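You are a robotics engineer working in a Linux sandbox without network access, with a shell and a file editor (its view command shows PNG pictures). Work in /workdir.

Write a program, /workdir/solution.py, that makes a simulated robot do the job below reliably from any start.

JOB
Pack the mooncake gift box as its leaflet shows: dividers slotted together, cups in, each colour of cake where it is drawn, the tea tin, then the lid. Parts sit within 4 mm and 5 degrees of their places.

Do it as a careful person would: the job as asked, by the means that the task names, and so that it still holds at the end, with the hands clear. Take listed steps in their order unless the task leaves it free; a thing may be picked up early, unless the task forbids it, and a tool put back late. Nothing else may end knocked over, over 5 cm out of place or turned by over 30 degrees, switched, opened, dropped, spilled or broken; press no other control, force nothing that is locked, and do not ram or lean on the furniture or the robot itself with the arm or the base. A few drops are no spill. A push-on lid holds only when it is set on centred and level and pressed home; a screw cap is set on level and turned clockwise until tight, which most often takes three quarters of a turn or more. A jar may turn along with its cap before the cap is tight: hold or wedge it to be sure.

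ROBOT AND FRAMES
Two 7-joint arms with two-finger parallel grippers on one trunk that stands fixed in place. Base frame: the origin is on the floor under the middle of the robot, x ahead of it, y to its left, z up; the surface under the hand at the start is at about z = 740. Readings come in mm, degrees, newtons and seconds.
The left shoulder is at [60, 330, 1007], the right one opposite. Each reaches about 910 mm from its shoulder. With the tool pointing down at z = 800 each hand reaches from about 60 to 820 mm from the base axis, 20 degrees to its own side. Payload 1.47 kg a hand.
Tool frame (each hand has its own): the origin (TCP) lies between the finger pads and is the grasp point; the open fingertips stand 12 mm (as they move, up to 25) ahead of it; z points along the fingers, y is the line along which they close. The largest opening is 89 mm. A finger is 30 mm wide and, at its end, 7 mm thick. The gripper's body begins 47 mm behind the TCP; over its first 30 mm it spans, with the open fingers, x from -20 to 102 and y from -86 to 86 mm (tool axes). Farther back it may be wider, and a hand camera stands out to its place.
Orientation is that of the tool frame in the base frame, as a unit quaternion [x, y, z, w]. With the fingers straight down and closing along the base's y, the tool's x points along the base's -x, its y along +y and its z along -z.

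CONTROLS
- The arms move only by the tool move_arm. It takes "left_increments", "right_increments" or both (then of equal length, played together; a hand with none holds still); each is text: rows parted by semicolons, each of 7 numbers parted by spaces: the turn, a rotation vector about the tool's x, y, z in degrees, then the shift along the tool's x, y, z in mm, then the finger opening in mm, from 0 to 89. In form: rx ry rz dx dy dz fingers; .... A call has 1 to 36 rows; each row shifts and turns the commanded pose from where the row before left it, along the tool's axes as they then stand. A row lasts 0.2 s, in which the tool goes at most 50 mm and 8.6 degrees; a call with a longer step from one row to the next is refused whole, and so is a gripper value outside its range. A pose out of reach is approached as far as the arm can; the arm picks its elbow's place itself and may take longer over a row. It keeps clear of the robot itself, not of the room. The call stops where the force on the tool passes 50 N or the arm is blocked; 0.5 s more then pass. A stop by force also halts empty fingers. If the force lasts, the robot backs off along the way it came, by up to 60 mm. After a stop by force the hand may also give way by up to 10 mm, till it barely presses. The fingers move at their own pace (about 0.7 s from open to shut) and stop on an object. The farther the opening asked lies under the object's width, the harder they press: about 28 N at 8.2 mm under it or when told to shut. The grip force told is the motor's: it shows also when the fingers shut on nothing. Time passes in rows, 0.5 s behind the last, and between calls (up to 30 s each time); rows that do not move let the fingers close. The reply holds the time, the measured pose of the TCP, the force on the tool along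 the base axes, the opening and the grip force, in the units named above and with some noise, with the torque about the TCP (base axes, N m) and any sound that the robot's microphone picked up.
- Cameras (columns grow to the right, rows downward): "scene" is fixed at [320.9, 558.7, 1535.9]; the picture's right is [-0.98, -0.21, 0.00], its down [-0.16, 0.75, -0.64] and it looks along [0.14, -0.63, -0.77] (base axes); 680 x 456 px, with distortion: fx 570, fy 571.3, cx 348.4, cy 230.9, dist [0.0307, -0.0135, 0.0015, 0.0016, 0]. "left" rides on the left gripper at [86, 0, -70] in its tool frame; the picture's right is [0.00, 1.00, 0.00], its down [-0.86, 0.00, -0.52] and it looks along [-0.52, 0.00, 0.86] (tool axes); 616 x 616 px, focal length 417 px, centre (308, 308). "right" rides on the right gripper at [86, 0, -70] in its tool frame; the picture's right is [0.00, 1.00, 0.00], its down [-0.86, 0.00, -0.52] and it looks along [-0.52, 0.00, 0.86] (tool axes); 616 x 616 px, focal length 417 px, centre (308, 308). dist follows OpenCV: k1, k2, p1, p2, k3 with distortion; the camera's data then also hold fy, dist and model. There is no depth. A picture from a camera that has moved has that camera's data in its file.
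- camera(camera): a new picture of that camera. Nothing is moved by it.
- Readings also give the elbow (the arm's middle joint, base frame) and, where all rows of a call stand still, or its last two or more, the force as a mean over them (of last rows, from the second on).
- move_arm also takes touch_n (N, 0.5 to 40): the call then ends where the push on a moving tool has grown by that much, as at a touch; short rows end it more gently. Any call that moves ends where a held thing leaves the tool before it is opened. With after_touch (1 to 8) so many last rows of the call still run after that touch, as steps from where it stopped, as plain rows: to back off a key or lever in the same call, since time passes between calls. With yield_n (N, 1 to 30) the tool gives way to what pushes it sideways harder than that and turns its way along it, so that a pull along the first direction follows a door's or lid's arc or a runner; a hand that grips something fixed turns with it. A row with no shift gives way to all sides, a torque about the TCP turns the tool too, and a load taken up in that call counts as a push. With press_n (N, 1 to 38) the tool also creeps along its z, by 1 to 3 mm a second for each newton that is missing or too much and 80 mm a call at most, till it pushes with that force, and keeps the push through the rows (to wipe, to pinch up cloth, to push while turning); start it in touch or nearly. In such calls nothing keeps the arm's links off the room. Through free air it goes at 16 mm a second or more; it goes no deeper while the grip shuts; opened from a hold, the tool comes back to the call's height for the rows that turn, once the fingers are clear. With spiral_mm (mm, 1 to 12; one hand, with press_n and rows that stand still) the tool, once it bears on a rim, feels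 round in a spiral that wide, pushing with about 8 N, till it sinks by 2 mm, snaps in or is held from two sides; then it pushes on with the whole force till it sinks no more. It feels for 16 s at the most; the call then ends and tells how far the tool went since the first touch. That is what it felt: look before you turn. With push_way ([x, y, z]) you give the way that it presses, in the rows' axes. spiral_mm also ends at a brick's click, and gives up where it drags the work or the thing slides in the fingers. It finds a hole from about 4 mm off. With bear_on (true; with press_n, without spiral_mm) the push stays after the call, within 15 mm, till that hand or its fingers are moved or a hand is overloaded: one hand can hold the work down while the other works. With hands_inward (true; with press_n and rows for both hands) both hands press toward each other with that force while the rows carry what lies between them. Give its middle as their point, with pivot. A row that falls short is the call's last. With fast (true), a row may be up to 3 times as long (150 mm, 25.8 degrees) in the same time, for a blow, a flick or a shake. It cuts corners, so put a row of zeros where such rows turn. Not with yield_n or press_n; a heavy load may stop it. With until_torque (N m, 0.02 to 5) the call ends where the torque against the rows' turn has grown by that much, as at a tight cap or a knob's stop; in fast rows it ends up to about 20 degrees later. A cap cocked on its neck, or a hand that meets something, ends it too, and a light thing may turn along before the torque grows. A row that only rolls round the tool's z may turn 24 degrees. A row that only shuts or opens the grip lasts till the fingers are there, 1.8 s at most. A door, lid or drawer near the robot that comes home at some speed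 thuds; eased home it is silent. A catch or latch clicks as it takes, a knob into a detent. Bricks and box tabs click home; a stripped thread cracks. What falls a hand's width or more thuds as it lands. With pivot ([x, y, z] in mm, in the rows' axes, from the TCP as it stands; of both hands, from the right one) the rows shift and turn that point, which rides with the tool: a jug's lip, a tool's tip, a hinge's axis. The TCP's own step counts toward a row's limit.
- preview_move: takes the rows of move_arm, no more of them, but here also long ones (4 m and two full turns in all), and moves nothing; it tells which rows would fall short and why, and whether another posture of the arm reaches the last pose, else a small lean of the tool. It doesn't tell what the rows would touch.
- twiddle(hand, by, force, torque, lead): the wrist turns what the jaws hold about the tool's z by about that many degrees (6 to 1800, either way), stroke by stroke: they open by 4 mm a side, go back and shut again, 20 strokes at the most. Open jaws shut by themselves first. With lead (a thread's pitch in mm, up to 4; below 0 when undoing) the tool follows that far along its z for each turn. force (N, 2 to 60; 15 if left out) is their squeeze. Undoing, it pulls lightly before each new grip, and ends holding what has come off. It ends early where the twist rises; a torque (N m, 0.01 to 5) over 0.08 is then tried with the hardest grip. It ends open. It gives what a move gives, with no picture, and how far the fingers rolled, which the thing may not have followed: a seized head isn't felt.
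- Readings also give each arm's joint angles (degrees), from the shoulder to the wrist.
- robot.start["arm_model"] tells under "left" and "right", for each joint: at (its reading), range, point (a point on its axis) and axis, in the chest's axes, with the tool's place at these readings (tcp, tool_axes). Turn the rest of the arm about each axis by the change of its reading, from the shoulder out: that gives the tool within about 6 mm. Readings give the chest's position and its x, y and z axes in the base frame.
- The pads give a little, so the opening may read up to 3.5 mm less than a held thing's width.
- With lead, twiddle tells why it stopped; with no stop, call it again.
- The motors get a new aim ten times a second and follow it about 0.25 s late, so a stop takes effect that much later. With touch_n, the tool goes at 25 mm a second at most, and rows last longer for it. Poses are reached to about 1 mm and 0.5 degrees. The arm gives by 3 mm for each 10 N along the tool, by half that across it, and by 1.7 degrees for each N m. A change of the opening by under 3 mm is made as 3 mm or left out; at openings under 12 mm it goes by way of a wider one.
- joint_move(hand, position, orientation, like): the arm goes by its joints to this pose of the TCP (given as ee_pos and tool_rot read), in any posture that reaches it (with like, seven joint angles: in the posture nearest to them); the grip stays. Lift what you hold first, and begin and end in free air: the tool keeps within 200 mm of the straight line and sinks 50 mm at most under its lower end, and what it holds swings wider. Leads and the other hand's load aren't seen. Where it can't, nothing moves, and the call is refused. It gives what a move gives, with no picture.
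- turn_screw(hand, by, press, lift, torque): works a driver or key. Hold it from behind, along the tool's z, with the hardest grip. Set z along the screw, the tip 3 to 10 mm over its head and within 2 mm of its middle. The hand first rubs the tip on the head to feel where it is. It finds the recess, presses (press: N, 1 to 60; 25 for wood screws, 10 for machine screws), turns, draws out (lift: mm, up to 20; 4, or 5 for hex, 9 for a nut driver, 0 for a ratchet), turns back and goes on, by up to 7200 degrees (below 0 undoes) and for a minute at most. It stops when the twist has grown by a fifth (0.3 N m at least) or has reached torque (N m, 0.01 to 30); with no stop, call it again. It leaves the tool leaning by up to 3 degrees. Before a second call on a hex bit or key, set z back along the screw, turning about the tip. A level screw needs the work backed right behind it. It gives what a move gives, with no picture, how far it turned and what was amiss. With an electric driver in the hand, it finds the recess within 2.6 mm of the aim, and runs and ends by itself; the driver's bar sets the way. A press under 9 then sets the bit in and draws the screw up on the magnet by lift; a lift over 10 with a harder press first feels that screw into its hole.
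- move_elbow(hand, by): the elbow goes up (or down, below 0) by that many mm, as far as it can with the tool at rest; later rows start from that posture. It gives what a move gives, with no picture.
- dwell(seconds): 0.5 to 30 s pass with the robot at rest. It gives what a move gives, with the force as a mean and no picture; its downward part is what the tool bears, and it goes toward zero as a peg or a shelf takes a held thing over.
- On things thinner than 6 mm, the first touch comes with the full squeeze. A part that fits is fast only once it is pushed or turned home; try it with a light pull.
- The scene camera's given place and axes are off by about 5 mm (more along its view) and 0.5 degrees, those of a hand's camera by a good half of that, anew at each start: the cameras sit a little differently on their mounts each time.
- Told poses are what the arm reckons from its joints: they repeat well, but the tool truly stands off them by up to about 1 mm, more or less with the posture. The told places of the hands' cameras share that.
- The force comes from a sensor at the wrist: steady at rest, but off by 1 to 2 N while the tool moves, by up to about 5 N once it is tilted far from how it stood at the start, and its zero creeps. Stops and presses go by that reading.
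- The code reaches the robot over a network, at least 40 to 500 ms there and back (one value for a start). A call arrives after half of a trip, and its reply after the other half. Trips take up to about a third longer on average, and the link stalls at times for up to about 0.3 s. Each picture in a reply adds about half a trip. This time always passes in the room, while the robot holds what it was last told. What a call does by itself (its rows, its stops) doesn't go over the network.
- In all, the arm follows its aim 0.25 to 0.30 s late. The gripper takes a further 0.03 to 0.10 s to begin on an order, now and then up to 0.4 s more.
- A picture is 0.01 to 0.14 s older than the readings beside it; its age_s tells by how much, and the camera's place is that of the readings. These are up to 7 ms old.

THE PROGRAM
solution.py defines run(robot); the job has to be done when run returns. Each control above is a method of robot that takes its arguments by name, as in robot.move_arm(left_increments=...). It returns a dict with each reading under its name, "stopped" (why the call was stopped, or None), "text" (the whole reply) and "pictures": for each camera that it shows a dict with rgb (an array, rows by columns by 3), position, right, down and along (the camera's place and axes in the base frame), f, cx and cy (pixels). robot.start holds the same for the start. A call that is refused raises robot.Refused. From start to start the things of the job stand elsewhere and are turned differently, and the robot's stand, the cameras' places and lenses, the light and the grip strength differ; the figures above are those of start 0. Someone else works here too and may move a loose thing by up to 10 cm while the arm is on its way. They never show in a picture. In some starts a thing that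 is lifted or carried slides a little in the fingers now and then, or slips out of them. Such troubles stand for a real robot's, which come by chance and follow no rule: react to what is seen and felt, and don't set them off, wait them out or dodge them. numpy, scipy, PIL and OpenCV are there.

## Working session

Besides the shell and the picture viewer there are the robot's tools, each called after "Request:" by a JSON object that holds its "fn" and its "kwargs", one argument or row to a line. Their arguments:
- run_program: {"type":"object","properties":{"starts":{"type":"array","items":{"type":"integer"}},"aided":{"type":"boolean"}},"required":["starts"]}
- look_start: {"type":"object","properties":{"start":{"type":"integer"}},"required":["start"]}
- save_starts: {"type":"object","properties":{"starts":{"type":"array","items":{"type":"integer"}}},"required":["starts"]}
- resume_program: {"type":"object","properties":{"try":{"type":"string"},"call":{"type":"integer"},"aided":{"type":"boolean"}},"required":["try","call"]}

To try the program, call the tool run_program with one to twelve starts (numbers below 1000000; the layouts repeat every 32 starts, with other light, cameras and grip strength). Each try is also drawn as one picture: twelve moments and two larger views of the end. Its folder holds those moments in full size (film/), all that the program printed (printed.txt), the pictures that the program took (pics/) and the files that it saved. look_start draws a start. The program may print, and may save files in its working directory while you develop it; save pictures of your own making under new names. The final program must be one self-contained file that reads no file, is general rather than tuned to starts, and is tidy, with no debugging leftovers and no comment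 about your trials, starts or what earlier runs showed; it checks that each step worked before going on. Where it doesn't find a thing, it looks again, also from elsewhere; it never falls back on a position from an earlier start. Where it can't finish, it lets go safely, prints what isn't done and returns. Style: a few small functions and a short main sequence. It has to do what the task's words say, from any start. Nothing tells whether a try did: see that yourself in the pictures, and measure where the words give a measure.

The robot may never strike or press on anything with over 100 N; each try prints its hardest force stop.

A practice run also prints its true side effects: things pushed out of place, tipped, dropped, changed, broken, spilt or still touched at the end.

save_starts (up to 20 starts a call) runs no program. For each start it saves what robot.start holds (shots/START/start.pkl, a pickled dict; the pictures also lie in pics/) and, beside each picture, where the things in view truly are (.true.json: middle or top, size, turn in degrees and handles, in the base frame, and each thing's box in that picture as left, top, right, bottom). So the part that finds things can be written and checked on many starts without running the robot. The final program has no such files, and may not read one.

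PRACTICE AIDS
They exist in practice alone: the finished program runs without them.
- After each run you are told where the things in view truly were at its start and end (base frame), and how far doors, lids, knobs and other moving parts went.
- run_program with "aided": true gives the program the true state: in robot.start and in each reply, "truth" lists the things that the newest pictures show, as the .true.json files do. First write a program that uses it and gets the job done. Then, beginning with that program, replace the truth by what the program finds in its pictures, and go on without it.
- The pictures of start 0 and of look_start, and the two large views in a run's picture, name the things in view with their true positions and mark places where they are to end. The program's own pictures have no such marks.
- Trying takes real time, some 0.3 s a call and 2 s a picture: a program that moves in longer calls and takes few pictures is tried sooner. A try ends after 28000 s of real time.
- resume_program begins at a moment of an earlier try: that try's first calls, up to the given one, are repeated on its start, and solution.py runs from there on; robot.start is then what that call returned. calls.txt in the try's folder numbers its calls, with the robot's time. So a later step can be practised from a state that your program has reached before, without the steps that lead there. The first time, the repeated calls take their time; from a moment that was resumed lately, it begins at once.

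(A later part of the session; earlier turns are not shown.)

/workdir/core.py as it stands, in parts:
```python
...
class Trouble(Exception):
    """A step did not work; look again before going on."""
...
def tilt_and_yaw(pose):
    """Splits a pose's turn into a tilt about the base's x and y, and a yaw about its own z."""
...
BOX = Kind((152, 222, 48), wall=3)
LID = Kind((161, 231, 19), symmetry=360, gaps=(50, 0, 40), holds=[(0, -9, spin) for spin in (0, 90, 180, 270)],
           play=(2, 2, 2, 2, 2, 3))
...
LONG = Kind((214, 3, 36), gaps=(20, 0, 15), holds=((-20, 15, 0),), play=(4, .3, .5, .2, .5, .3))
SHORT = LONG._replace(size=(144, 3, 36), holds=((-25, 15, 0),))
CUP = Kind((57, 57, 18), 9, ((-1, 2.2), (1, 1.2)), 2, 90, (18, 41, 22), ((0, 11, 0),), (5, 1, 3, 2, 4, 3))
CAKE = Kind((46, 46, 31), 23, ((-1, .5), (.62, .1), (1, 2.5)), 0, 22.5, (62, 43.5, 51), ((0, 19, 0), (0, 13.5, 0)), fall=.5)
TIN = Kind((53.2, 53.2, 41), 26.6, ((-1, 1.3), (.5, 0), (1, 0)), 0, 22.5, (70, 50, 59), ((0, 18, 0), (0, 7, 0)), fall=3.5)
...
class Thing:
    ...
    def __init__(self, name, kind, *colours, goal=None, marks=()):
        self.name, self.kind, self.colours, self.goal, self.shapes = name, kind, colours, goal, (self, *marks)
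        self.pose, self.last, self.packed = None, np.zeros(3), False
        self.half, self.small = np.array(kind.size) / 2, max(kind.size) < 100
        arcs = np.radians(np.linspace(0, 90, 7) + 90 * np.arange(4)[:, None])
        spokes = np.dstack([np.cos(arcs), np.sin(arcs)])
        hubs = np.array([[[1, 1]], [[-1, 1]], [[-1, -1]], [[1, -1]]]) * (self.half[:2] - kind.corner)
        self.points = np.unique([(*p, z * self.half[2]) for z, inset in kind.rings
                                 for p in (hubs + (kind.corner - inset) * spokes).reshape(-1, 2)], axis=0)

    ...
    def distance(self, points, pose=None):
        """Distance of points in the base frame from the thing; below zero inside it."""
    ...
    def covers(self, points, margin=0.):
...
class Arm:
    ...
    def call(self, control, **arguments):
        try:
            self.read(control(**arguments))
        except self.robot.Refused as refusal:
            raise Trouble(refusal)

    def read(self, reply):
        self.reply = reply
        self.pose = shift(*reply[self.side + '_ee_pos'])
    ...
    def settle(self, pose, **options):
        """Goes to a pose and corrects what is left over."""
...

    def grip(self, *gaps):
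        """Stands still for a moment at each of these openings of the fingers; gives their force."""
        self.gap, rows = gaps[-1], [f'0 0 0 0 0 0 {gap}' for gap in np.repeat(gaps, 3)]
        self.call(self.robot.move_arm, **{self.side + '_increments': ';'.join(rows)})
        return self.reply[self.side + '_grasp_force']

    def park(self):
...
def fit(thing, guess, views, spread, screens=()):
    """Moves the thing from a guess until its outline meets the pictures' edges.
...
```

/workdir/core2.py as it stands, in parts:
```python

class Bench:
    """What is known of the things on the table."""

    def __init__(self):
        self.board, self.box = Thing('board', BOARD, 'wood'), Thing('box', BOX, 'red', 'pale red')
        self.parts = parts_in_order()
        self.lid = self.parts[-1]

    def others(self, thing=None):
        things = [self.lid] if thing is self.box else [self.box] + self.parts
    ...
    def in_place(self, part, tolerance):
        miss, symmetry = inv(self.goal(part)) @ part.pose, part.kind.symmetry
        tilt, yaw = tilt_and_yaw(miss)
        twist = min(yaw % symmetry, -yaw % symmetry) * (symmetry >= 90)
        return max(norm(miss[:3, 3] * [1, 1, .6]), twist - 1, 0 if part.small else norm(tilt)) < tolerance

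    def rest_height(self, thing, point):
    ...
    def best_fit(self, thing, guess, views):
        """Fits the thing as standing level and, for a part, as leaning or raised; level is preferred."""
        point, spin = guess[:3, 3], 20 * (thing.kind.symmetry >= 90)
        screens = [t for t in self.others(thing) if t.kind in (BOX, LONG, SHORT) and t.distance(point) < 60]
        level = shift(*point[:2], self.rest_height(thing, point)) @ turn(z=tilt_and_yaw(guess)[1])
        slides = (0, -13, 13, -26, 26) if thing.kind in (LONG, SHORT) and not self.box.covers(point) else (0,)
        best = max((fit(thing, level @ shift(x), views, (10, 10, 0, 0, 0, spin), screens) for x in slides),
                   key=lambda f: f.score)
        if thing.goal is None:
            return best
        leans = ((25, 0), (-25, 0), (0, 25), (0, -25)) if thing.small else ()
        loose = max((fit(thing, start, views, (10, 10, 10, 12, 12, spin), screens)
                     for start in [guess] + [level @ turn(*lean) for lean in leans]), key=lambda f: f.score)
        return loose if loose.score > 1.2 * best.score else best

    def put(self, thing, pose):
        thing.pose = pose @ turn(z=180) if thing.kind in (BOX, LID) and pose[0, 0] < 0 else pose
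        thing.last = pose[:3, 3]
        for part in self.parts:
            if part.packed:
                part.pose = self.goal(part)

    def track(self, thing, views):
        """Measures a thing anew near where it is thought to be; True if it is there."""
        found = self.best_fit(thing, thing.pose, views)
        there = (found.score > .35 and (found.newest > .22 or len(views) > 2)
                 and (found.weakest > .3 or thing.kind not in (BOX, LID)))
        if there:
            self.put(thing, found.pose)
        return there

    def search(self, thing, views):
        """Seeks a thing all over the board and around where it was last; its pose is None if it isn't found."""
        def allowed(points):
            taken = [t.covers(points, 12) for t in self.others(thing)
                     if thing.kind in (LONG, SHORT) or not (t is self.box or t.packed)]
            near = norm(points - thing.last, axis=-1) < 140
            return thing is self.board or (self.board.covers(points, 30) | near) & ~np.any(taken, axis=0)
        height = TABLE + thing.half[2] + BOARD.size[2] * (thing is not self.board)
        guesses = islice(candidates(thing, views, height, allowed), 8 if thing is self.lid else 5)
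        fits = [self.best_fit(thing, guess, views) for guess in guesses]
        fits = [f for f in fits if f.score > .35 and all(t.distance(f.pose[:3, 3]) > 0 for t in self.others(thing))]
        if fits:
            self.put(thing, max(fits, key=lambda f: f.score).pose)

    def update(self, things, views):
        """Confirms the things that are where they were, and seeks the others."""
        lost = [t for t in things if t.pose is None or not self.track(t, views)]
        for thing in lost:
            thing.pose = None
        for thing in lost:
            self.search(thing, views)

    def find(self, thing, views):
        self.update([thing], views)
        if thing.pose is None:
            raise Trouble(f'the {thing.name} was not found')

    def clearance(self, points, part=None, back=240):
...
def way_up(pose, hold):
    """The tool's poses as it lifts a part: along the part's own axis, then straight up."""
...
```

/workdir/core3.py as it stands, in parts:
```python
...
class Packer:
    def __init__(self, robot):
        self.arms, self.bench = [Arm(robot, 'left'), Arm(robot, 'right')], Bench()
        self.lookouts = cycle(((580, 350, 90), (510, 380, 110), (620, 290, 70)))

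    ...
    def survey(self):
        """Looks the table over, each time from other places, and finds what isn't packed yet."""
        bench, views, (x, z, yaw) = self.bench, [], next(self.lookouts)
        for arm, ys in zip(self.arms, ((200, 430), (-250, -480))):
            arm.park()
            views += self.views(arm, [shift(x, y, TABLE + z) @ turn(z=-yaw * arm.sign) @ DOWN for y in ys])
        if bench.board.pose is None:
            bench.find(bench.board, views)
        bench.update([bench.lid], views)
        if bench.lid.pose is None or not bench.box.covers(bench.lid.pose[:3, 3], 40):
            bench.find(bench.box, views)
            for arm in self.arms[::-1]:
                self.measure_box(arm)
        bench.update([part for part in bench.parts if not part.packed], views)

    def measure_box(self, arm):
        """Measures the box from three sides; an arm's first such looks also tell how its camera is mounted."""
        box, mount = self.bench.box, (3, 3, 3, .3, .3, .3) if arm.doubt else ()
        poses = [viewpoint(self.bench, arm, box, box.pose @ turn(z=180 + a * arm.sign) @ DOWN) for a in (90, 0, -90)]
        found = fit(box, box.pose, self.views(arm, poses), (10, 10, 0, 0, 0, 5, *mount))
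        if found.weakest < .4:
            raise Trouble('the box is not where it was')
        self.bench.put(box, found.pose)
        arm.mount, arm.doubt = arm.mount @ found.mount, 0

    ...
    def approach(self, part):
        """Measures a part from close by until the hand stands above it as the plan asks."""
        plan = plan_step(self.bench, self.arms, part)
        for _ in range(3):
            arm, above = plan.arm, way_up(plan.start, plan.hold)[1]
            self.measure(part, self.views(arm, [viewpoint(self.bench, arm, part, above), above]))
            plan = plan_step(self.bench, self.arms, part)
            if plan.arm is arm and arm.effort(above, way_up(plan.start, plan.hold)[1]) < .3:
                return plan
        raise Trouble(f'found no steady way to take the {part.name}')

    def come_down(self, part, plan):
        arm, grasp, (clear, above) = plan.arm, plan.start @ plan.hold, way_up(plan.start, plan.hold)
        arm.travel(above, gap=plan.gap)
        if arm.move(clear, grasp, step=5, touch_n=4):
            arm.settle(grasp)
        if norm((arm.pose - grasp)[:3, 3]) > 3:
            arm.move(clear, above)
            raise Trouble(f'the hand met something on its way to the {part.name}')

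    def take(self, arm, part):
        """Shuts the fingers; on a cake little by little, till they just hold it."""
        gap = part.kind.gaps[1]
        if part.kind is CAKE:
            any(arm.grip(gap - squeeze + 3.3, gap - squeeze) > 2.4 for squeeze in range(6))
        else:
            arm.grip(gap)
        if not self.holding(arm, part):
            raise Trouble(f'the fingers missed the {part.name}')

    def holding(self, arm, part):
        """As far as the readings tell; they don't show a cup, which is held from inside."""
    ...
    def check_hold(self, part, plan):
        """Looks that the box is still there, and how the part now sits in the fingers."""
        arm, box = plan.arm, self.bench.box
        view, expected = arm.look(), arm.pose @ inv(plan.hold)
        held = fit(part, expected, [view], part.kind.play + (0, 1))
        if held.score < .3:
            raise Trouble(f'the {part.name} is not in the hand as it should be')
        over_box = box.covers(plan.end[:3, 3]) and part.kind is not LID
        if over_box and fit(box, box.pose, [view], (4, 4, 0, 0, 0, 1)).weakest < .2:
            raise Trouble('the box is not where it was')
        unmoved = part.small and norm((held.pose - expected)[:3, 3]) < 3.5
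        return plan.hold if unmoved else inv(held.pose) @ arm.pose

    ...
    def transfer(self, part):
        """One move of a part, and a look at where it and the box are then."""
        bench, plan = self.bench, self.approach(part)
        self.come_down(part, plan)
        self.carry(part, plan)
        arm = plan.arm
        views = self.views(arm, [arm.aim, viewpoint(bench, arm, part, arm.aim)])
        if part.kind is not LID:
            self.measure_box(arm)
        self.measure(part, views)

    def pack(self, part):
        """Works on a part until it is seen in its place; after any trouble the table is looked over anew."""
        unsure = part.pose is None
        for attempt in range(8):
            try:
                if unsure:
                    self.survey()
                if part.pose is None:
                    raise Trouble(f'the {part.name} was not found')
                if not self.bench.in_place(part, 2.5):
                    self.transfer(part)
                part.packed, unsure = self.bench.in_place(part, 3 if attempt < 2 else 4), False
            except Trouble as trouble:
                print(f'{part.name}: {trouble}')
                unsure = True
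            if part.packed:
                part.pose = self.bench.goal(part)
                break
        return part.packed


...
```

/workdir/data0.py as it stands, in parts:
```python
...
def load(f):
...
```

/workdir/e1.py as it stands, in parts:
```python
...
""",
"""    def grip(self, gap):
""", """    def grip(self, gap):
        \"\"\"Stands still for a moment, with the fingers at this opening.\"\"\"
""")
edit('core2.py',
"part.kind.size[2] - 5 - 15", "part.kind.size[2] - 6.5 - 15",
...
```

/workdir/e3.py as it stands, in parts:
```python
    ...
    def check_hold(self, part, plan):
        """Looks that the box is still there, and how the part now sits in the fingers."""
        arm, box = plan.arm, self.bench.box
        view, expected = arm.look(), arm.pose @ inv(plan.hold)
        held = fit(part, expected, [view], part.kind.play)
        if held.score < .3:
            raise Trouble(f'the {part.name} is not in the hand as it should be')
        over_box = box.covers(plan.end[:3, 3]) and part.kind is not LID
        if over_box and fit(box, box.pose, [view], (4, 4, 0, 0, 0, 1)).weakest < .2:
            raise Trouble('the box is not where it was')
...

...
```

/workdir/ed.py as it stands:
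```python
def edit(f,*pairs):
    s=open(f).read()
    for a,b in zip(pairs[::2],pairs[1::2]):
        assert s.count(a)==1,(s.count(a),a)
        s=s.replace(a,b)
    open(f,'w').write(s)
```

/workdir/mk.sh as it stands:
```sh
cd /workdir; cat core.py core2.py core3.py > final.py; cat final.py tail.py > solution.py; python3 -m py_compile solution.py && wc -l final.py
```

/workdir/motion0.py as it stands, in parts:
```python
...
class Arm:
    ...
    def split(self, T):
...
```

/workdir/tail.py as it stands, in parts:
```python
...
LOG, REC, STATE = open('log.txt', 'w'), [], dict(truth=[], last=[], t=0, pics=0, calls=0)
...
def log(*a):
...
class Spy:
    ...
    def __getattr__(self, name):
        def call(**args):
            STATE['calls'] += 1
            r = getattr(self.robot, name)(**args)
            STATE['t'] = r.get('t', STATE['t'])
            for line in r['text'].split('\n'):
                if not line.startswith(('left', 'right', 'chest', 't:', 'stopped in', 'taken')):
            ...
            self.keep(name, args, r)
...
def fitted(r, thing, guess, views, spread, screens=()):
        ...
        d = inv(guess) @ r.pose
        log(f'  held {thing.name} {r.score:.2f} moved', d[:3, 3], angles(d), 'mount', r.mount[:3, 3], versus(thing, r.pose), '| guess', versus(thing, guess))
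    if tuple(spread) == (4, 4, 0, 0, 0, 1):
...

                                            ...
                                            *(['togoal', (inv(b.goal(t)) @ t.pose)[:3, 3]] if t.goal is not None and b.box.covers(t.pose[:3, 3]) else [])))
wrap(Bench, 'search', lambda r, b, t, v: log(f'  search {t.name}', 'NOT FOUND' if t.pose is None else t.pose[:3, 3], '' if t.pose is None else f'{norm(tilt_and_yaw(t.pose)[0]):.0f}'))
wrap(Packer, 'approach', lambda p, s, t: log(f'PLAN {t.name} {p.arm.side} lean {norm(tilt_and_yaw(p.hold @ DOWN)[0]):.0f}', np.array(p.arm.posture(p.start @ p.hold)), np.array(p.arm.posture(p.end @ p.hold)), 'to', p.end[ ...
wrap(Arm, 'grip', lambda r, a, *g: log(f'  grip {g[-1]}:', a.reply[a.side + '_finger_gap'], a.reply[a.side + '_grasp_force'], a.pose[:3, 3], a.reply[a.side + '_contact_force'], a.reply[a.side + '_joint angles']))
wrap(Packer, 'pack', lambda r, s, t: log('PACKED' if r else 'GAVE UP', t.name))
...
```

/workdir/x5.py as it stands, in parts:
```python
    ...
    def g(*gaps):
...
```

```bash
cd /workdir && ls runs | tail -2; cat runs/018_start1/log.txt
```

```text
017_start65
018_start1
mooncake [ 570. -349.  767.] rel yaw 22.0
   62 41 mv 42.8/4.5(2.0) 42.8/4.7 | 42.8/4.5(1.6) 42.8/4.3 | 41.2/0.1(2.6) 41.7/0.0 | 41.7/0.0(1.5) 41.7/0.0 | 41.7/0.0(1.6) 41.7/0.1
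   62 41 mv 41.7/0.0(1.5) 41.7/0.0 | 41.7/0.1(1.4) 41.7/0.1 | 41.7/0.1(1.4) 41.7/0.1 | 41.7/0.0(1.4) 41.7/0.0 | 41.7/0.1(1.4) 41.7/0.0
   62 41 mv 41.7/0.1(1.7) 41.7/0.1 | 41.7/0.0(1.7) 41.7/0.0 | 41.7/0.1(1.4) 41.7/0.0 | 41.7/0.1(1.4) 41.7/0.0 | 41.7/0.0(1.5) 41.7/0.1
mooncake [ 571. -193.  767.] rel yaw 18.0
   62 39.5 g 41.2/8.8(2.0) 40.9/6.9 | 41.2/5.7(1.8) 41.2/5.9 | 41.2/5.4(2.0) 41.2/5.4 | 41.2/5.6(2.0) 41.2/4.7 | 40.9/5.6(2.0) 40.9/5.8
   62 39.5 g 40.9/6.2(1.2) 40.9/6.1 | 40.3/0.0(2.1) 40.3/0.6 | 40.0/1.2(1.3) 40.0/1.5 | 39.2/0.1(2.0) 39.2/0.0 | 39.2/0.0(1.2) 39.2/0.0
   62 39.5 g 39.2/0.0(1.3) 39.2/0.1 | 39.2/0.1(1.2) 39.2/0.1 | 39.2/0.0(1.2) 39.2/0.1 | 39.2/0.0(1.2) 39.2/0.1 | 39.2/0.2(1.2) 39.2/0.0
mooncake [ 467. -316.  767.] rel yaw 49.0
   62 38.5 g 40.3/8.0(2.0) 40.3/7.5 | 40.3/8.2(1.4) 40.3/8.3 | 40.0/6.7(2.0) 40.0/6.5 | 40.3/5.0(2.0) 40.3/5.6 | 40.0/6.7(1.8) 40.0/6.6
   62 38.5 g 40.0/5.6(1.8) 40.0/5.5 | 40.0/5.8(2.0) 40.0/5.6 | 40.0/5.4(2.0) 40.0/5.4 | 40.0/5.0(2.0) 40.0/5.4 | 40.0/5.8(1.8) 40.0/5.9
   62 38.5 g 40.0/5.9(2.0) 40.0/4.9 | 40.0/5.3(1.8) 40.0/5.6 | 40.0/4.8(2.0) 40.0/5.2 | 40.0/5.4(2.0) 40.0/5.6 | 40.0/5.1(1.8) 40.0/5.5
tea tin [ 481. -236.  772.] rel yaw 60.0
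   tin moving 52 53.2/26.9(1.9) 53.2/27.4 | 53.2/27.3(1.4) 53.2/26.7
   tin moving 51.5 53.2/18.3(1.4) 53.2/18.0 | 53.2/18.1(1.4) 53.2/17.8
   tin moving 51 53.2/17.6(1.6) 53.2/17.7 | 53.2/17.2(1.3) 53.2/17.6
   tin moving 50 53.2/17.9(1.6) 53.2/17.9 | 53.2/18.7(1.4) 53.2/18.0
   tin moving 49 53.2/17.9(1.7) 53.2/18.6 | 53.2/18.6(1.2) 53.2/18.5
   tin moving 48 53.2/16.9(2.2) 53.2/16.2 | 53.2/16.5(2.0) 53.2/17.1
   tin moving 47 53.2/27.1(2.4) 53.2/27.4 | 53.2/26.8(2.2) 53.2/26.9
   tin moving 46 53.2/27.5(2.2) 53.2/27.2 | 53.2/26.8(2.1) 53.2/27.1
```

```bash
cd /workdir && for s in 5 23; do echo == $s; python3 lg.py 013_start$s 0 330 'held.*divider|calib' | cut -c1-190; done; for s in 1 4 8 13; do python3 lg.py 013_start$s 0 330 'held.*divider' | cut -c1-100; done; echo == 4; python3 lg.py 013_start4 95 330 'PLAN|TROUBLE|held|togoal|search|touch|PACKED|False' | cut -c1-150
```

```text
== 5
17 p9  calib 0.97/0.94 [-3. 1.7 0.4] [-0.1 -0.2 -0.] [549.2 19.9 776.] tilt 0 ERR [0.2 -0.1 0.] tt 0 dyaw -0.5
24 p12  calib 0.96/0.92 [-1.5 -0.8 -1.1] [0.1 -0.1 -0.] [549.1 19.5 776.] tilt 0 ERR [0.1 -0.5 0.] tt 0 dyaw -0.7
35 p15  held long divider 0.18 moved [-0. 0. -0.] [-0. -0. -0.] mount [0. 0. 0.] [549.4 19.3 851.4] tilt 0 ERR [-0.6 0.3 0.4] tt 0 dyaw -0.2 | g ERR [-0.6 0.3 0.4] tt 0 dyaw -0.2
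77 p28  held long divider 0.50 moved [-0.2 0.1 0.] [0. 0. -0.1] mount [0. 0. 0.] [547.4 19.6 851.2] tilt 0 ERR [-0.6 0.6 1.2] tt 0 dyaw 0.2 | g ERR [-0.5 0.8 1.2] tt 0 dyaw 0.3
108 p36  held short divider 0.35 moved [0.6 0.1 0.] [-0. 0. -0.1] mount [0. -0. 0.] [554. -15.7 848.9] tilt 0 ERR [1. 0.3 -0.1] tt 1 dyaw -0.5 | g ERR [0.4 0.2 -0.1] tt 1 dyaw -0.4
137 p44  held short divider 0.14 moved [0.2 0. 0.] [-0. 0. -0.] mount [0. -0. 0.] [547.9 56.2 851.6] tilt 0 ERR [0.9 -0.8 -0.4] tt 0 dyaw 0.3 | g ERR [0.7 -0.8 -0.4] tt 0 dyaw 0.4
179 p57  held short divider 0.21 moved [-0.8 0. -0.] [-0. -0. -0.] mount [0. 0.1 0.] [545.9 55.6 850.6] tilt 0 ERR [0.9 -0.4 -0.4] tt 0 dyaw -0.0 | g ERR [1.7 -0.4 -0.4] tt 0 dyaw 0.0
221 p70  held short divider 0.48 moved [-0.1 0.1 0.] [-0. 0. -0.2] mount [0. 0. 0.] [547.1 56.1 849.6] tilt 0 ERR [0.1 0.1 0.6] tt 0 dyaw 0.1 | g ERR [0.2 -0. 0.6] tt 0 dyaw 0.2
== 23
17 p9  calib 0.96/0.94 [-1.1 -0.6 -0.1] [0. -0.1 -0.] [571. -91.8 776.] tilt 0 ERR [1. 0.2 0.] tt 0 dyaw -0.6
24 p12  calib 0.97/0.95 [-2.4 0.7 1.2] [-0.1 -0.1 -0.] [570.7 -92.2 776.] tilt 0 ERR [0.7 -0.2 0.] tt 0 dyaw -0.7
38 p15  held long divider 0.18 moved [-0.9 0. 0.] [0. -0. -0.] mount [0. 0. 0.] [571.4 -93.5 849.8] tilt 0 ERR [-0.6 -0.5 -0.2] tt 0 dyaw 0.2 | g ERR [-0.5 0.4 -0.2] tt 0 dyaw 0.2
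79 p28  held long divider 0.18 moved [-0.7 0. 0.] [0. -0. -0.] mount [0. 0. 0.] [570.6 -93.3 850.4] tilt 0 ERR [-0.4 -0.3 0.4] tt 0 dyaw 0.4 | g ERR [-0.4 0.3 0.4] tt 0 dyaw 0.4
118 p41  held long divider 0.30 moved [-0.3 0.1 0.] [0. 0. -0.1] mount [0. 0. 0.] [570.8 -93.1 850.2] tilt 0 ERR [-0.2 -0.1 -0.8] tt 0 dyaw 0.1 | g ERR [-0.1 0.2 -0.8] tt 0 dyaw 0.2
160 p54  held long divider 0.34 moved [-0.3 0.1 0.] [0. 0. -0.1] mount [0. 0. 0.] [571.9 -93.1 851.2] tilt 0 ERR [-0.1 -0.1 -0.8] tt 0 dyaw 0.4 | g ERR [-0. 0.2 -0.8] tt 0 dyaw 0.4
186 p62  held short divider 0.06 moved [0.1 0. 0.] [0. 0. -0.] mount [0. -0. 0.] [568.8 -128.9 851.4] tilt 0 ERR [1.8 -0.9 2.4] tt 3 dyaw 0.1 | g ERR [1.7 -0.9 2.4] tt 3 dyaw 0.1
228 p75  held short divider 0.08 moved [0.2 0. 0.] [0. 0. 0.] mount [0. -0. 0.] [569.8 -128.2 850.3] tilt 0 ERR [-0.2 -0.2 -0.7] tt 0 dyaw -0.6 | g ERR [-0.4 -0.2 -0.7] tt 0 dyaw -0.6
270 p88  held short divider 0.09 moved [-0.4 0. -0.] [0. -0. -0.] mount [0. 0. 0.] [568.5 -128.9 850.3] tilt 0 ERR [-0.5 -0.9 0.3] tt 0 dyaw 0.2 | g ERR [-0.1 -0.9 0.3] tt 0 dyaw 0.2
310 p101  held short divider 0.13 moved [-0.3 0. -0.] [0. -0. -0.] mount [0. 0. 0.] [568.2 -128.7 849.9] tilt 0 ERR [1.2 0.3 -6.1] tt 2 dyaw 0.2 | g ERR [1.5 0.3 -6.] tt 2 dyaw 0.2
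38 p15  held long divider 0.83 moved [-0.1 0. 0.] [-0. 0. 0.] mount [0. -0. 0.] [542.3 7.6 851.3] ti
98 p23  held short divider 0.99 moved [0.6 0. 0.] [-0. 0. -0.] mount [0. -0.1 0.] [542.3 -27.9 850.8
128 p31  held short divider 0.97 moved [-0.4 0.2 -0.] [-0. 0. -0.2] mount [0. 0. 0.] [541.4 44.1 850
38 p15  held long divider 0.86 moved [-0.5 -0.2 0.] [-0. 0. 0.2] mount [0. -0. 0.] [593.5 7. 850.6] 
68 p23  held short divider 0.82 moved [0.6 -0.2 0.] [0. 0. 0.2] mount [0. -0.1 0.] [594.5 -28.9 850.
96 p31  held short divider 0.75 moved [0.7 -0.2 0.] [-0. 0. 0.2] mount [0. -0.1 0.] [592.3 45.1 849.
38 p15  held long divider 0.96 moved [0.1 0.1 0.] [-0. 0. -0.1] mount [0. -0. 0.] [554.6 -29.3 851.8
64 p23  held short divider 0.93 moved [0.3 0.2 0.] [-0. 0. -0.2] mount [0. -0.1 0.] [556.1 -65.6 851
96 p31  held short divider 0.96 moved [0.5 0. 0.] [-0. 0. 0.] mount [0. -0. 0.] [552.6 7.1 851.] til
38 p15  held long divider 0.97 moved [0.2 0.1 0.] [-0. 0. -0.1] mount [0. -0. 0.] [547.6 -7.3 851.2]
65 p23  held short divider 0.91 moved [-0.7 0.1 0.] [-0. 0. -0.1] mount [0. 0. 0.] [549.5 -43.1 850.
94 p31  held short divider 0.88 moved [-0.2 0.2 0.] [-0. 0. -0.3] mount [0. -0. 0.] [544.2 28.8 850.
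== 4
96 p31  held short divider 0.75 moved [0.7 -0.2 0.] [-0. 0. 0.2] mount [0. -0.1 0.] [592.3 45.1 849.6] tilt 0 ERR [1.3 0.1 -0.4] tt 1 dyaw 0.4 | g ERR
114 p36  track short divider True 0.56/0.46/0.50 [591.2 44.3 774.] tilt 0 ERR [1.2 -0.7 0.] tt 0 dyaw -0.3 togoal [-0.1 -1. 0.]
114 p36 PACKED short divider
119 p38 PLAN cup/yellow cake right lean 7 [10.4 173.3 596.9] [26.2 156.6 527.7] to [633.8 -62.2 765.]
129 p39  held cup/yellow cake 0.78 moved [-0.2 0.1 -0.1] [0.3 0.4 -0.7] mount [0. 0. 0.] [633.9 -62.7 842.4] tilt 1 ERR [-1.1 0.3 -0.6] tt 0 dyaw -0.1
143 p44  track cup/yellow cake True 0.60/0.67/0.54 [633.2 -63.5 765.] tilt 0 ERR [-1.8 -0.5 0.] tt 0 dyaw 0.3 togoal [0.3 -1.6 0.]
143 p44 PACKED cup/yellow cake
147 p46 PLAN cup/pink cake right lean 30 [-5.4 228.2 617.3] [37.6 145.4 479.9] to [629.1 10.9 765.]
150 p46 TROUBLE the hand met something on its way to the cup/pink cake
174 p56  track cup/pink cake False 0.14/0.00/0.65 [836.3 -298.2 761.] tilt 0 ERR [0.3 -3.2 0.] tt 0 dyaw 3.1
174 p56  search cup/pink cake [634. -62.5 765.] 0
178 p58  track cup/pink cake True 0.74/0.78/0.67 [636.6 -63.3 765.] tilt 0 ERR [1.6 -0.3 0.] tt 0 dyaw 0.3 togoal [2.3 -74. 0.]
178 p58 PLAN cup/pink cake left lean 0 [-34.3 36.6 622.6] [-29.2 32.2 578.6] to [630.6 10.5 765.]
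187 p59  held cup/pink cake 0.63 moved [-0.3 -0.3 0.4] [0.2 0.5 -0.3] mount [0. -0. 0.] [630.3 10.4 842.2] tilt 1 ERR [1.3 -0.6 -0.8] tt 0 dyaw -0.3 |
202 p64  track cup/pink cake True 0.78/0.76/0.76 [630.4 9.3 765.] tilt 0 ERR [1.4 -0.7 0.] tt 0 dyaw -0.0 togoal [-0.2 -1.3 0.]
202 p64 PACKED cup/pink cake
206 p66 PLAN cup/green cake left lean 7 [-23.9 43.4 610.2] [-24.9 27.7 513.7] to [627. 83.6 765.]
215 p67  held cup/green cake 0.66 moved [0.2 -0.3 1.4] [0.1 -1.1 0.] mount [0. -0.1 0.] [626.7 83.3 841.9] tilt 1 ERR [1.7 0.3 -0.1] tt 0 dyaw -0.3 | 
231 p72  track cup/green cake True 0.87/0.90/0.81 [626.8 83.6 765.] tilt 0 ERR [1.8 -0.4 0.] tt 0 dyaw -0.5 togoal [0.2 0.1 0.]
231 p72 PACKED cup/green cake
236 p74 PLAN cup/white cake right lean 15 [17.1 188.5 592.9] [31.2 151.7 428.6] to [559.6 -66.1 765.]
246 p75  held cup/white cake 0.70 moved [0.9 -0.4 0.7] [0.4 -1. -0.4] mount [0. -0.1 0.] [557.6 -65.6 841.8] tilt 1 ERR [-1.4 0.4 -1.2] tt 1 dyaw 0.6 
261 p80  track cup/white cake True 0.55/0.60/0.53 [559.2 -66.5 765.] tilt 0 ERR [-1.8 -0.5 0.] tt 0 dyaw 0.3 togoal [0.6 0.8 0.]
261 p80 PACKED cup/white cake
265 p82 PLAN cup/purple cake right lean 15 [25.2 161.3 627.4] [43.9 139.2 509.6] to [550.8 78.5 765.]
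272 p83  held cup/purple cake 0.63 moved [0.5 -0.3 -1.7] [0. 1.8 0.1] mount [0. 0. 0.] [550.8 79.3 840.4] tilt 2 ERR [-2.2 0.3 -2.6] tt 0 dyaw 0.3 | g
286 p88  track cup/purple cake True 0.53/0.59/0.52 [551.2 77.8 765.] tilt 0 ERR [-1.8 -1.2 0.] tt 0 dyaw 0.1 togoal [0.2 -0.7 0.]
286 p88 PACKED cup/purple cake
290 p90 PLAN yellow cake right lean 0 [16.3 253.7 441.8] [24.9 203.1 557.6] to [633.1 -63.4 775.5]
298 p90  stop: stopped in row 6 (right hand): the held thing left the tool; the commanded pose is now the measured one [555.9, -185.6, 792.1] [0.1, 0.
301 p91  held yellow cake 0.81 moved [0.9 -0.2 -3.3] [-0.1 -0.2 -0.] mount [0. 0.1 0.] [632.3 -64.3 849.9] tilt 0 ERR [-2.7 -3.3 -3.1] tt 0 | g ERR [-
318 p96  track yellow cake True 0.81/0.87/0.77 [632.7 -63.2 769.5] tilt 2 ERR [-2.3 -2.2 -1.5] tt 0 togoal [-0.2 -0. -5.5]
322 p98  track yellow cake True 0.80/0.76/0.79 [635.2 -63.5 769.9] tilt 2 ERR [0.2 -2.5 -1.1] tt 0 togoal [2.3 -0.5 -5.1]
322 p98 PLAN yellow cake right lean 0 [23.8 249. 558.4] [25. 203.1 557.6] to [632.9 -63.1 775.5]
325 p98 TROUBLE the hand met something on its way to the yellow cake
```

```bash
cd /workdir && python3 lg.py 013_start4 144 152 | cut -c1-220; python3 - <<'EOF'
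import pickle
rec=pickle.load(open('/workdir/runs/013_start4/rec.pkl','rb'))
for i in range(146,152):
    nm,a,r=rec[i]
    print(i,nm,{k:(v if not isinstance(v,str) else f'{v.count(";")+1} rows, last '+v.split(';')[-1]) for k,v in a.items()},r.get('right_ee_pos'),r.get('right_contact_force'),r.get('right_joint angles'),(r.get('stopped') or '')[:90])
EOF
python3 lg.py 013_start4 20 30 'search' | cut -c1-100
```

```text
147 p46  track cup/pink cake True 0.74/0.70/0.73 [834.5 -296.6 757.] tilt 3 ERR [-1.5 -0.6 -4.] tt 0 dyaw 0.5
147 p46 PLAN cup/pink cake right lean 30 [-5.4 228.2 617.3] [37.6 145.4 479.9] to [629.1 10.9 765.]
149 p46  stop: touch row 17 [828.0, -305.6, 786.0] [-0.2, 0.4, 1.1]
150 p46 TROUBLE the hand met something on its way to the cup/pink cake
146 move_arm {'right_increments': '5 rows, last 0.000 0.000 0.000 -4.647 -0.000 11.502 89.000'} [826.6, -298.8, 861.6] [0.1, 0.3, 0.4] [-9.6, 60.5, 17.6, 49.5, 0.2, 56.0, -46.2] 
147 camera {'camera': '1 rows, last right'} None None None 
148 move_arm {'right_increments': '4 rows, last 0.000 0.000 0.000 -7.750 0.714 13.814 18.000'} [828.2, -306.0, 859.2] [0.1, 0.2, 0.5] [-15.4, 58.8, 22.7, 56.9, 5.5, 48.8, -52.0] 
149 move_arm {'right_increments': '17 rows, last 0.000 0.000 0.000 -2.200 0.000 3.811 18.000', 'touch_n': 4} [828.0, -305.6, 786.0] [-0.2, 0.4, 1.1] [-15.1, 64.8, 22.6, 58.4, 5.4, 41.5, -54.7] stopped in row 17 (right hand): the force on the tool changed by as much as was asked; the
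150 move_arm {'right_increments': '3 rows, last 0.000 0.000 0.000 13.441 -1.239 -23.959 18.000'} [827.3, -305.6, 859.4] [0.0, 0.4, 0.4] [-15.5, 58.3, 22.8, 57.8, 5.7, 48.2, -52.0] 
151 move_arm {'right_increments': '2 rows, last 0.000 0.000 0.000 17.291 -1.627 -30.835 18.000'} [827.9, -305.5, 930.2] [0.2, 0.3, 0.3] [-14.6, 55.2, 22.5, 51.4, 5.4, 57.1, -49.2] 
24 p12  search long divider [582.9 257.5 770.] 0
24 p12  search short divider [493.3 252.8 770.] 0
24 p12  search short divider [538.2 255.6 770.] 0
24 p12  search cup/yellow cake [753.9 -206.2 761.] 0
24 p12  search cup/pink cake [832.8 -293. 761.] 0
24 p12  search cup/green cake [716.7 63.5 761.] 0
24 p12  search cup/white cake [759.5 -103.2 761.] 0
24 p12  search cup/purple cake [764.1 -24.3 761.] 0
24 p12  search yellow cake [555.2 -180.7 767.5] 0
24 p12  search pink cake [464.4 -36.2 762.6] 24
24 p12  search green cake [578.9 -351.2 767.5] 0
24 p12  search white cake [677.6 -320.7 767.5] 0
24 p12  search purple cake [757. -328.5 767.5] 0
24 p12  search tea tin [477.7 -324.3 766.1] 15
```

```bash
cd /workdir && cat > /tmp/e.py <<'EOF'
import sys; sys.path.insert(0,'/workdir')
from ed import edit
edit('core.py',
"(62, 43.5, 51)","(62, 40, 51)",
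"self.pose, self.last, self.packed = None, np.zeros(3), False","self.pose, self.seen, self.packed = None, False, False",
'''    def grip(self, *gaps):
        """Stands still for a moment at each of these openings of the fingers; gives their force."""
        self.gap, rows = gaps[-1], [f'0 0 0 0 0 0 {gap}' for gap in np.repeat(gaps, 3)]
        self.call(self.robot.move_arm, **{self.side + '_increments': ';'.join(rows)})
        return self.reply[self.side + '_grasp_force']
''','''    def grip(self, gap):
        """Stands still for a moment, with the fingers at this opening."""
        self.gap = gap
        self.call(self.robot.move_arm, **{self.side + '_increments': ';'.join([f'0 0 0 0 0 0 {gap}'] * 3)})
''',
"""            raise Trouble(refusal)
""","""            raise Trouble(refusal)
        if self.reply['stopped']:
            self.aim = self.pose
""")
edit('core2.py',
"""        return max(norm(miss[:3, 3] * [1, 1, .6]), twist - 1, 0 if part.small else norm(tilt)) < tolerance
""","""        return part.seen and max(norm(miss[:3, 3] * [1, 1, .6]), twist - 1, 0 if part.small else norm(tilt)) < tolerance
""",
"""        return loose if loose.score > 1.2 * best.score else best
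""","""        differs = max(norm(tilt_and_yaw(loose.pose)[0]), abs(loose.pose - level)[2, 3]) > 4.3
        return loose if differs and loose.score > 1.2 * best.score else best._replace(score=max(best.score, loose.score / 1.2))
""",
"        thing.last = pose[:3, 3]\n","        thing.seen = True\n",
'''        """Measures a thing anew near where it is thought to be; True if it is there."""
        found = self.best_fit(thing, thing.pose, views)
        there = (found.score > .35 and (found.newest > .22 or len(views) > 2)
                 and (found.weakest > .3 or thing.kind not in (BOX, LID)))
        if there:
            self.put(thing, found.pose)
        return there
''','''        """Measures a thing anew near where it is thought to be; True if it is there."""
        found, thing.seen = self.best_fit(thing, thing.pose, views), False
        if convincing(thing, found) and (found.newest > .22 or len(views) > 2):
            self.put(thing, found.pose)
        return thing.seen
''',
'''        """Seeks a thing all over the board and around where it was last; its pose is None if it isn't found."""
        def allowed(points):
            taken = [t.covers(points, 12) for t in self.others(thing)
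                     if thing.kind in (LONG, SHORT) or not (t is self.box or t.packed)]
            near = norm(points - thing.last, axis=-1) < 140
            return thing is self.board or (self.board.covers(points, 30) | near) & ~np.any(taken, axis=0)
''','''        """Seeks a thing all over the board and around where it was last."""
        rivals = [t for t in self.others(thing) if t.seen
                  and (thing.kind in (t.kind, LONG, SHORT) or not (t is self.box or t.packed))]

        def allowed(points):
            taken = np.any([t.covers(points, 12) for t in rivals], axis=0)
            return thing is self.board or (self.board.covers(points, 30) | thing.covers(points, 120)) & ~taken

''',
"""        fits = [f for f in fits if f.score > .35 and all(t.distance(f.pose[:3, 3]) > 0 for t in self.others(thing))]
""","""        fits = [f for f in fits if convincing(thing, f) and allowed(f.pose[:3, 3])]
""",
"""        lost = [t for t in things if t.pose is None or not self.track(t, views)]
        for thing in lost:
            thing.pose = None
        for thing in lost:
""","""        for thing in [t for t in things if t.pose is None or not self.track(t, views)]:
""",
"""        if thing.pose is None:
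            raise Trouble(f'the {thing.name} was not found')
""","""        if not thing.seen:
            raise Trouble(f'the {thing.name} was not found')

    def box_is_open(self):
        return self.lid.pose is None or not self.box.covers(self.lid.pose[:3, 3], 40)
""",
"""class Bench:
""","""def convincing(thing, found):
    return found.score > .35 and (found.weakest > .3 or thing.kind not in (BOX, LID))


class Bench:
""")
edit('core3.py',
"""        self.lookouts = cycle(""","""        self.box_measurer = None
        self.lookouts = cycle(""",
"if bench.lid.pose is None or not bench.box.covers(bench.lid.pose[:3, 3], 40):","if bench.box_is_open():",
"arm.mount, arm.doubt = arm.mount @ found.mount, 0","arm.mount, arm.doubt, self.box_measurer = arm.mount @ found.mount, 0, arm",
"""            arm, above = plan.arm, way_up(plan.start, plan.hold)[1]
""","""            arm, above = plan.arm, way_up(plan.start, plan.hold)[1]
            if arm is not self.box_measurer and self.bench.box_is_open():
                self.measure_box(arm)
""",
"""            arm.settle(grasp)
        if norm((arm.pose - grasp)[:3, 3]) > 3:
""","""            arm.settle(grasp)
        if norm((arm.pose - grasp)[:3, 3]) > 5:
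""",
'''    def take(self, arm, part):
        """Shuts the fingers; on a cake little by little, till they just hold it."""
        gap = part.kind.gaps[1]
        if part.kind is CAKE:
            any(arm.grip(gap - squeeze + 3.3, gap - squeeze) > 2.4 for squeeze in range(6))
        else:
            arm.grip(gap)
        if not self.holding(arm, part):
            raise Trouble(f'the fingers missed the {part.name}')
''','''    def take(self, arm, part):
        """Shuts the fingers in one go: small changes of their opening overshoot, which would dent a cake."""
        for gap in part.kind.gaps[1], max(part.kind.gaps[1] - 4, 0):
            arm.grip(gap)
            if self.holding(arm, part):
                return
        raise Trouble(f'the fingers missed the {part.name}')
''',
"""        held = fit(part, expected, [view], part.kind.play + (0, 1))
        if held.score < .3:
            raise Trouble(f'the {part.name} is not in the hand as it should be')
""","""        held = fit(part, expected, [view], part.kind.play)
        if not self.holding(arm, part) or part.kind is CUP and held.score < .3:
            raise Trouble(f'the {part.name} is not in the hand')
""",
"""        return plan.hold if unmoved else""","""        return plan.hold if unmoved or held.score < .4 else""",
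"        if part.kind is not LID:\n            self.measure_box(arm)","        if bench.box_is_open():\n            self.measure_box(arm)",
"unsure = part.pose is None","unsure = not part.seen",
)
edit('tail.py',"'NOT FOUND' if t.pose is None else t.pose[:3, 3], '' if t.pose is None else","'NOT FOUND' if not t.seen else t.pose[:3, 3], '' if not t.seen else",
" 'mount', r.mount[:3, 3],","",
"""            r = getattr(self.robot, name)(**args)
""","""            r = getattr(self.robot, name)(**args)
            STATE['dt'] = r.get('t', STATE['t']) - STATE['t']
""",
"log(f'  grip {g[-1]}:'","log(f\"  grip {g[-1]} ({STATE['dt']:.1f}s):\"")
EOF
python3 /tmp/e.py && sh mk.sh
```

```text
782 final.py
```

Request:
{"fn": "run_program", "kwargs": {
  "starts": [1,4,23,9,10],
  "aided": true
}}

```text
start 1: the program ran to its end; ended at 1096 s after 532 calls; force stops 0; side effects: none; picture: runs/019_start1/film.png
truly, at the start (base frame, mm): long divider middle [550.0, 258.0, 770.0], turned -90.0 degrees; short divider middle [460.0, 259.0, 770.0], turned -90.0 degrees; short divider middle [505.0, 258.0, 770.0], turned -90.0 degrees; cake cup middle [693.0, 52.0, 761.0], turned -90.0 degrees; mooncake middle [570.0, -349.0, 767.0], turned 83.0 degrees; cake cup middle [725.0, -93.0, 761.0], turned 170.0 degrees; mooncake middle [571.0, -193.0, 767.0], turned 162.0 degrees; cake cup middle [763.0, -374.0, 758.0], turned 80.0 degrees; mooncake middle [765.0, -282.0, 767.0], turned 82.0 degrees; cake cup middle [652.0, -215.0, 761.0], turned 127.0 degrees; mooncake middle [467.0, -316.0, 767.0], turned -34.0 degrees; cake cup middle [656.0, -330.0, 761.0], turned -99.0 degrees; mooncake middle [431.0, -33.0, 767.0], turned -178.0 degrees; tea tin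 middle [481.0, -236.0, 772.0], turned -90.0 degrees; mooncake box lid middle [675.0, 242.0, 774.0], turned -90.0 degrees; mooncake box middle [543.0, 8.0, 776.0], turned -90.0 degrees
truly, at the end (base frame, mm): mooncake box lid middle [543.0, 10.0, 806.0], turned -90.0 degrees

start 4: the program ran to its end; ended at 1180 s after 633 calls; force stops 0; side effects: none; picture: runs/019_start4/film.png
truly, at the start (base frame, mm): long divider middle [582.0, 258.0, 770.0], turned -86.0 degrees; short divider middle [492.0, 252.0, 770.0], turned -86.0 degrees; short divider middle [537.0, 255.0, 770.0], turned -86.0 degrees; cake cup middle [716.0, 64.0, 761.0], turned 110.0 degrees; mooncake middle [580.0, -353.0, 767.0], turned 108.0 degrees; cake cup middle [766.0, -24.0, 761.0], turned 97.0 degrees; mooncake middle [465.0, -37.0, 762.0], turned -10.0 degrees; cake cup middle [762.0, -104.0, 761.0], turned -65.0 degrees; mooncake middle [556.0, -183.0, 767.0], turned 169.0 degrees; cake cup middle [756.0, -207.0, 761.0], turned -86.0 degrees; mooncake middle [759.0, -331.0, 767.0], turned -92.0 degrees; cake cup middle [836.0, -296.0, 761.0], turned 133.0 degrees; mooncake middle [679.0, -323.0, 767.0], turned 143.0 degrees; tea tin middle [479.0, -326.0, 767.0], turned 180.0 degrees; mooncake box lid middle [708.0, 251.0, 774.0], turned -86.0 degrees; mooncake box middle [592.0, 8.0, 776.0], turned -86.0 degrees
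truly, at the end (base frame, mm): mooncake box lid middle [593.0, 9.0, 806.0], turned -87.0 degrees
short divider: stopped in row 6 (left hand): the held thing left the tool; the commanded pose is now the measured one
cup for the yellow cake: the cup for the yellow cake is not where it was thought to be
cup for the yellow cake: no hand can get at the cup for the yellow cake

start 23: the program ran to its end; ended at 953 s after 506 calls; force stops 0; side effects: none; picture: runs/019_start23/film.png
truly, at the start (base frame, mm): long divider middle [590.0, 157.0, 770.0], turned -93.0 degrees; short divider middle [500.0, 162.0, 770.0], turned -93.0 degrees; short divider middle [545.0, 160.0, 770.0], turned -93.0 degrees; cake cup middle [730.0, -31.0, 761.0], turned 88.0 degrees; mooncake middle [619.0, -476.0, 764.0], turned -44.0 degrees; cake cup middle [728.0, -157.0, 761.0], turned -89.0 degrees; mooncake middle [441.0, -166.0, 764.0], turned 73.0 degrees; cake cup middle [713.0, -236.0, 761.0], turned -93.0 degrees; mooncake middle [550.0, -343.0, 767.0], turned -6.0 degrees; cake cup middle [711.0, -363.0, 761.0], turned 10.0 degrees; mooncake middle [484.0, -434.0, 767.0], turned 164.0 degrees; cake cup middle [737.0, -482.0, 759.0], turned 11.0 degrees; mooncake middle [434.0, -263.0, 764.0], turned 3.0 degrees; tea tin middle [477.0, -340.0, 772.0], turned -22.0 degrees; mooncake box lid middle [714.0, 135.0, 774.0], turned -93.0 degrees; mooncake box middle [570.0, -92.0, 776.0], turned -93.0 degrees
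truly, at the end (base frame, mm): mooncake box lid middle [569.0, -91.0, 806.0], turned -93.0 degrees

start 9: the program ran to its end; ended at 1153 s after 501 calls; force stops 0; side effects: none; picture: runs/019_start9/film.png
truly, at the start (base frame, mm): long divider middle [470.0, 324.0, 770.0], turned -87.0 degrees; short divider middle [380.0, 319.0, 770.0], turned -87.0 degrees; short divider middle [425.0, 321.0, 770.0], turned -87.0 degrees; cake cup middle [626.0, 127.0, 761.0], turned -87.0 degrees; mooncake middle [520.0, -249.0, 767.0], turned -87.0 degrees; cake cup middle [630.0, 37.0, 761.0], turned -87.0 degrees; mooncake middle [427.0, -94.0, 767.0], turned -67.0 degrees; cake cup middle [673.0, -93.0, 761.0], turned -98.0 degrees; mooncake middle [584.0, -164.0, 767.0], turned 86.0 degrees; cake cup middle [724.0, -174.0, 759.0], turned 73.0 degrees; mooncake middle [435.0, -254.0, 767.0], turned -27.0 degrees; cake cup middle [596.0, -274.0, 761.0], turned 75.0 degrees; mooncake middle [545.0, -97.0, 767.0], turned 9.0 degrees; tea tin middle [431.0, -174.0, 772.0], turned -87.0 degrees; mooncake box lid middle [596.0, 315.0, 774.0], turned -87.0 degrees; mooncake box middle [478.0, 74.0, 776.0], turned -87.0 degrees
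truly, at the end (base frame, mm): mooncake box lid middle [478.0, 76.0, 806.0], turned -87.0 degrees

start 10: the program ran to its end; ended at 1100 s after 571 calls; force stops 0; side effects: none; picture: runs/019_start10/film.png
truly, at the start (base frame, mm): long divider middle [497.0, 311.0, 770.0], turned -87.0 degrees; short divider middle [407.0, 306.0, 770.0], turned -87.0 degrees; short divider middle [452.0, 308.0, 770.0], turned -87.0 degrees; cake cup middle [674.0, 119.0, 761.0], turned 22.0 degrees; mooncake middle [486.0, -291.0, 767.0], turned -9.0 degrees; cake cup middle [660.0, 25.0, 761.0], turned -87.0 degrees; mooncake middle [389.0, -73.0, 764.0], turned 168.0 degrees; cake cup middle [665.0, -64.0, 761.0], turned -87.0 degrees; mooncake middle [547.0, -182.0, 767.0], turned -47.0 degrees; cake cup middle [671.0, -154.0, 761.0], turned -87.0 degrees; mooncake middle [396.0, -268.0, 762.0], turned 144.0 degrees; cake cup middle [763.0, -296.0, 759.0], turned -173.0 degrees; mooncake middle [621.0, -253.0, 767.0], turned 121.0 degrees; tea tin middle [544.0, -101.0, 772.0], turned 30.0 degrees; mooncake box lid middle [623.0, 304.0, 774.0], turned -87.0 degrees; mooncake box middle [507.0, 61.0, 776.0], turned -87.0 degrees
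truly, at the end (base frame, mm): mooncake box lid middle [508.0, 59.0, 806.0], turned -87.0 degrees
tea tin: the left arm fell short
```

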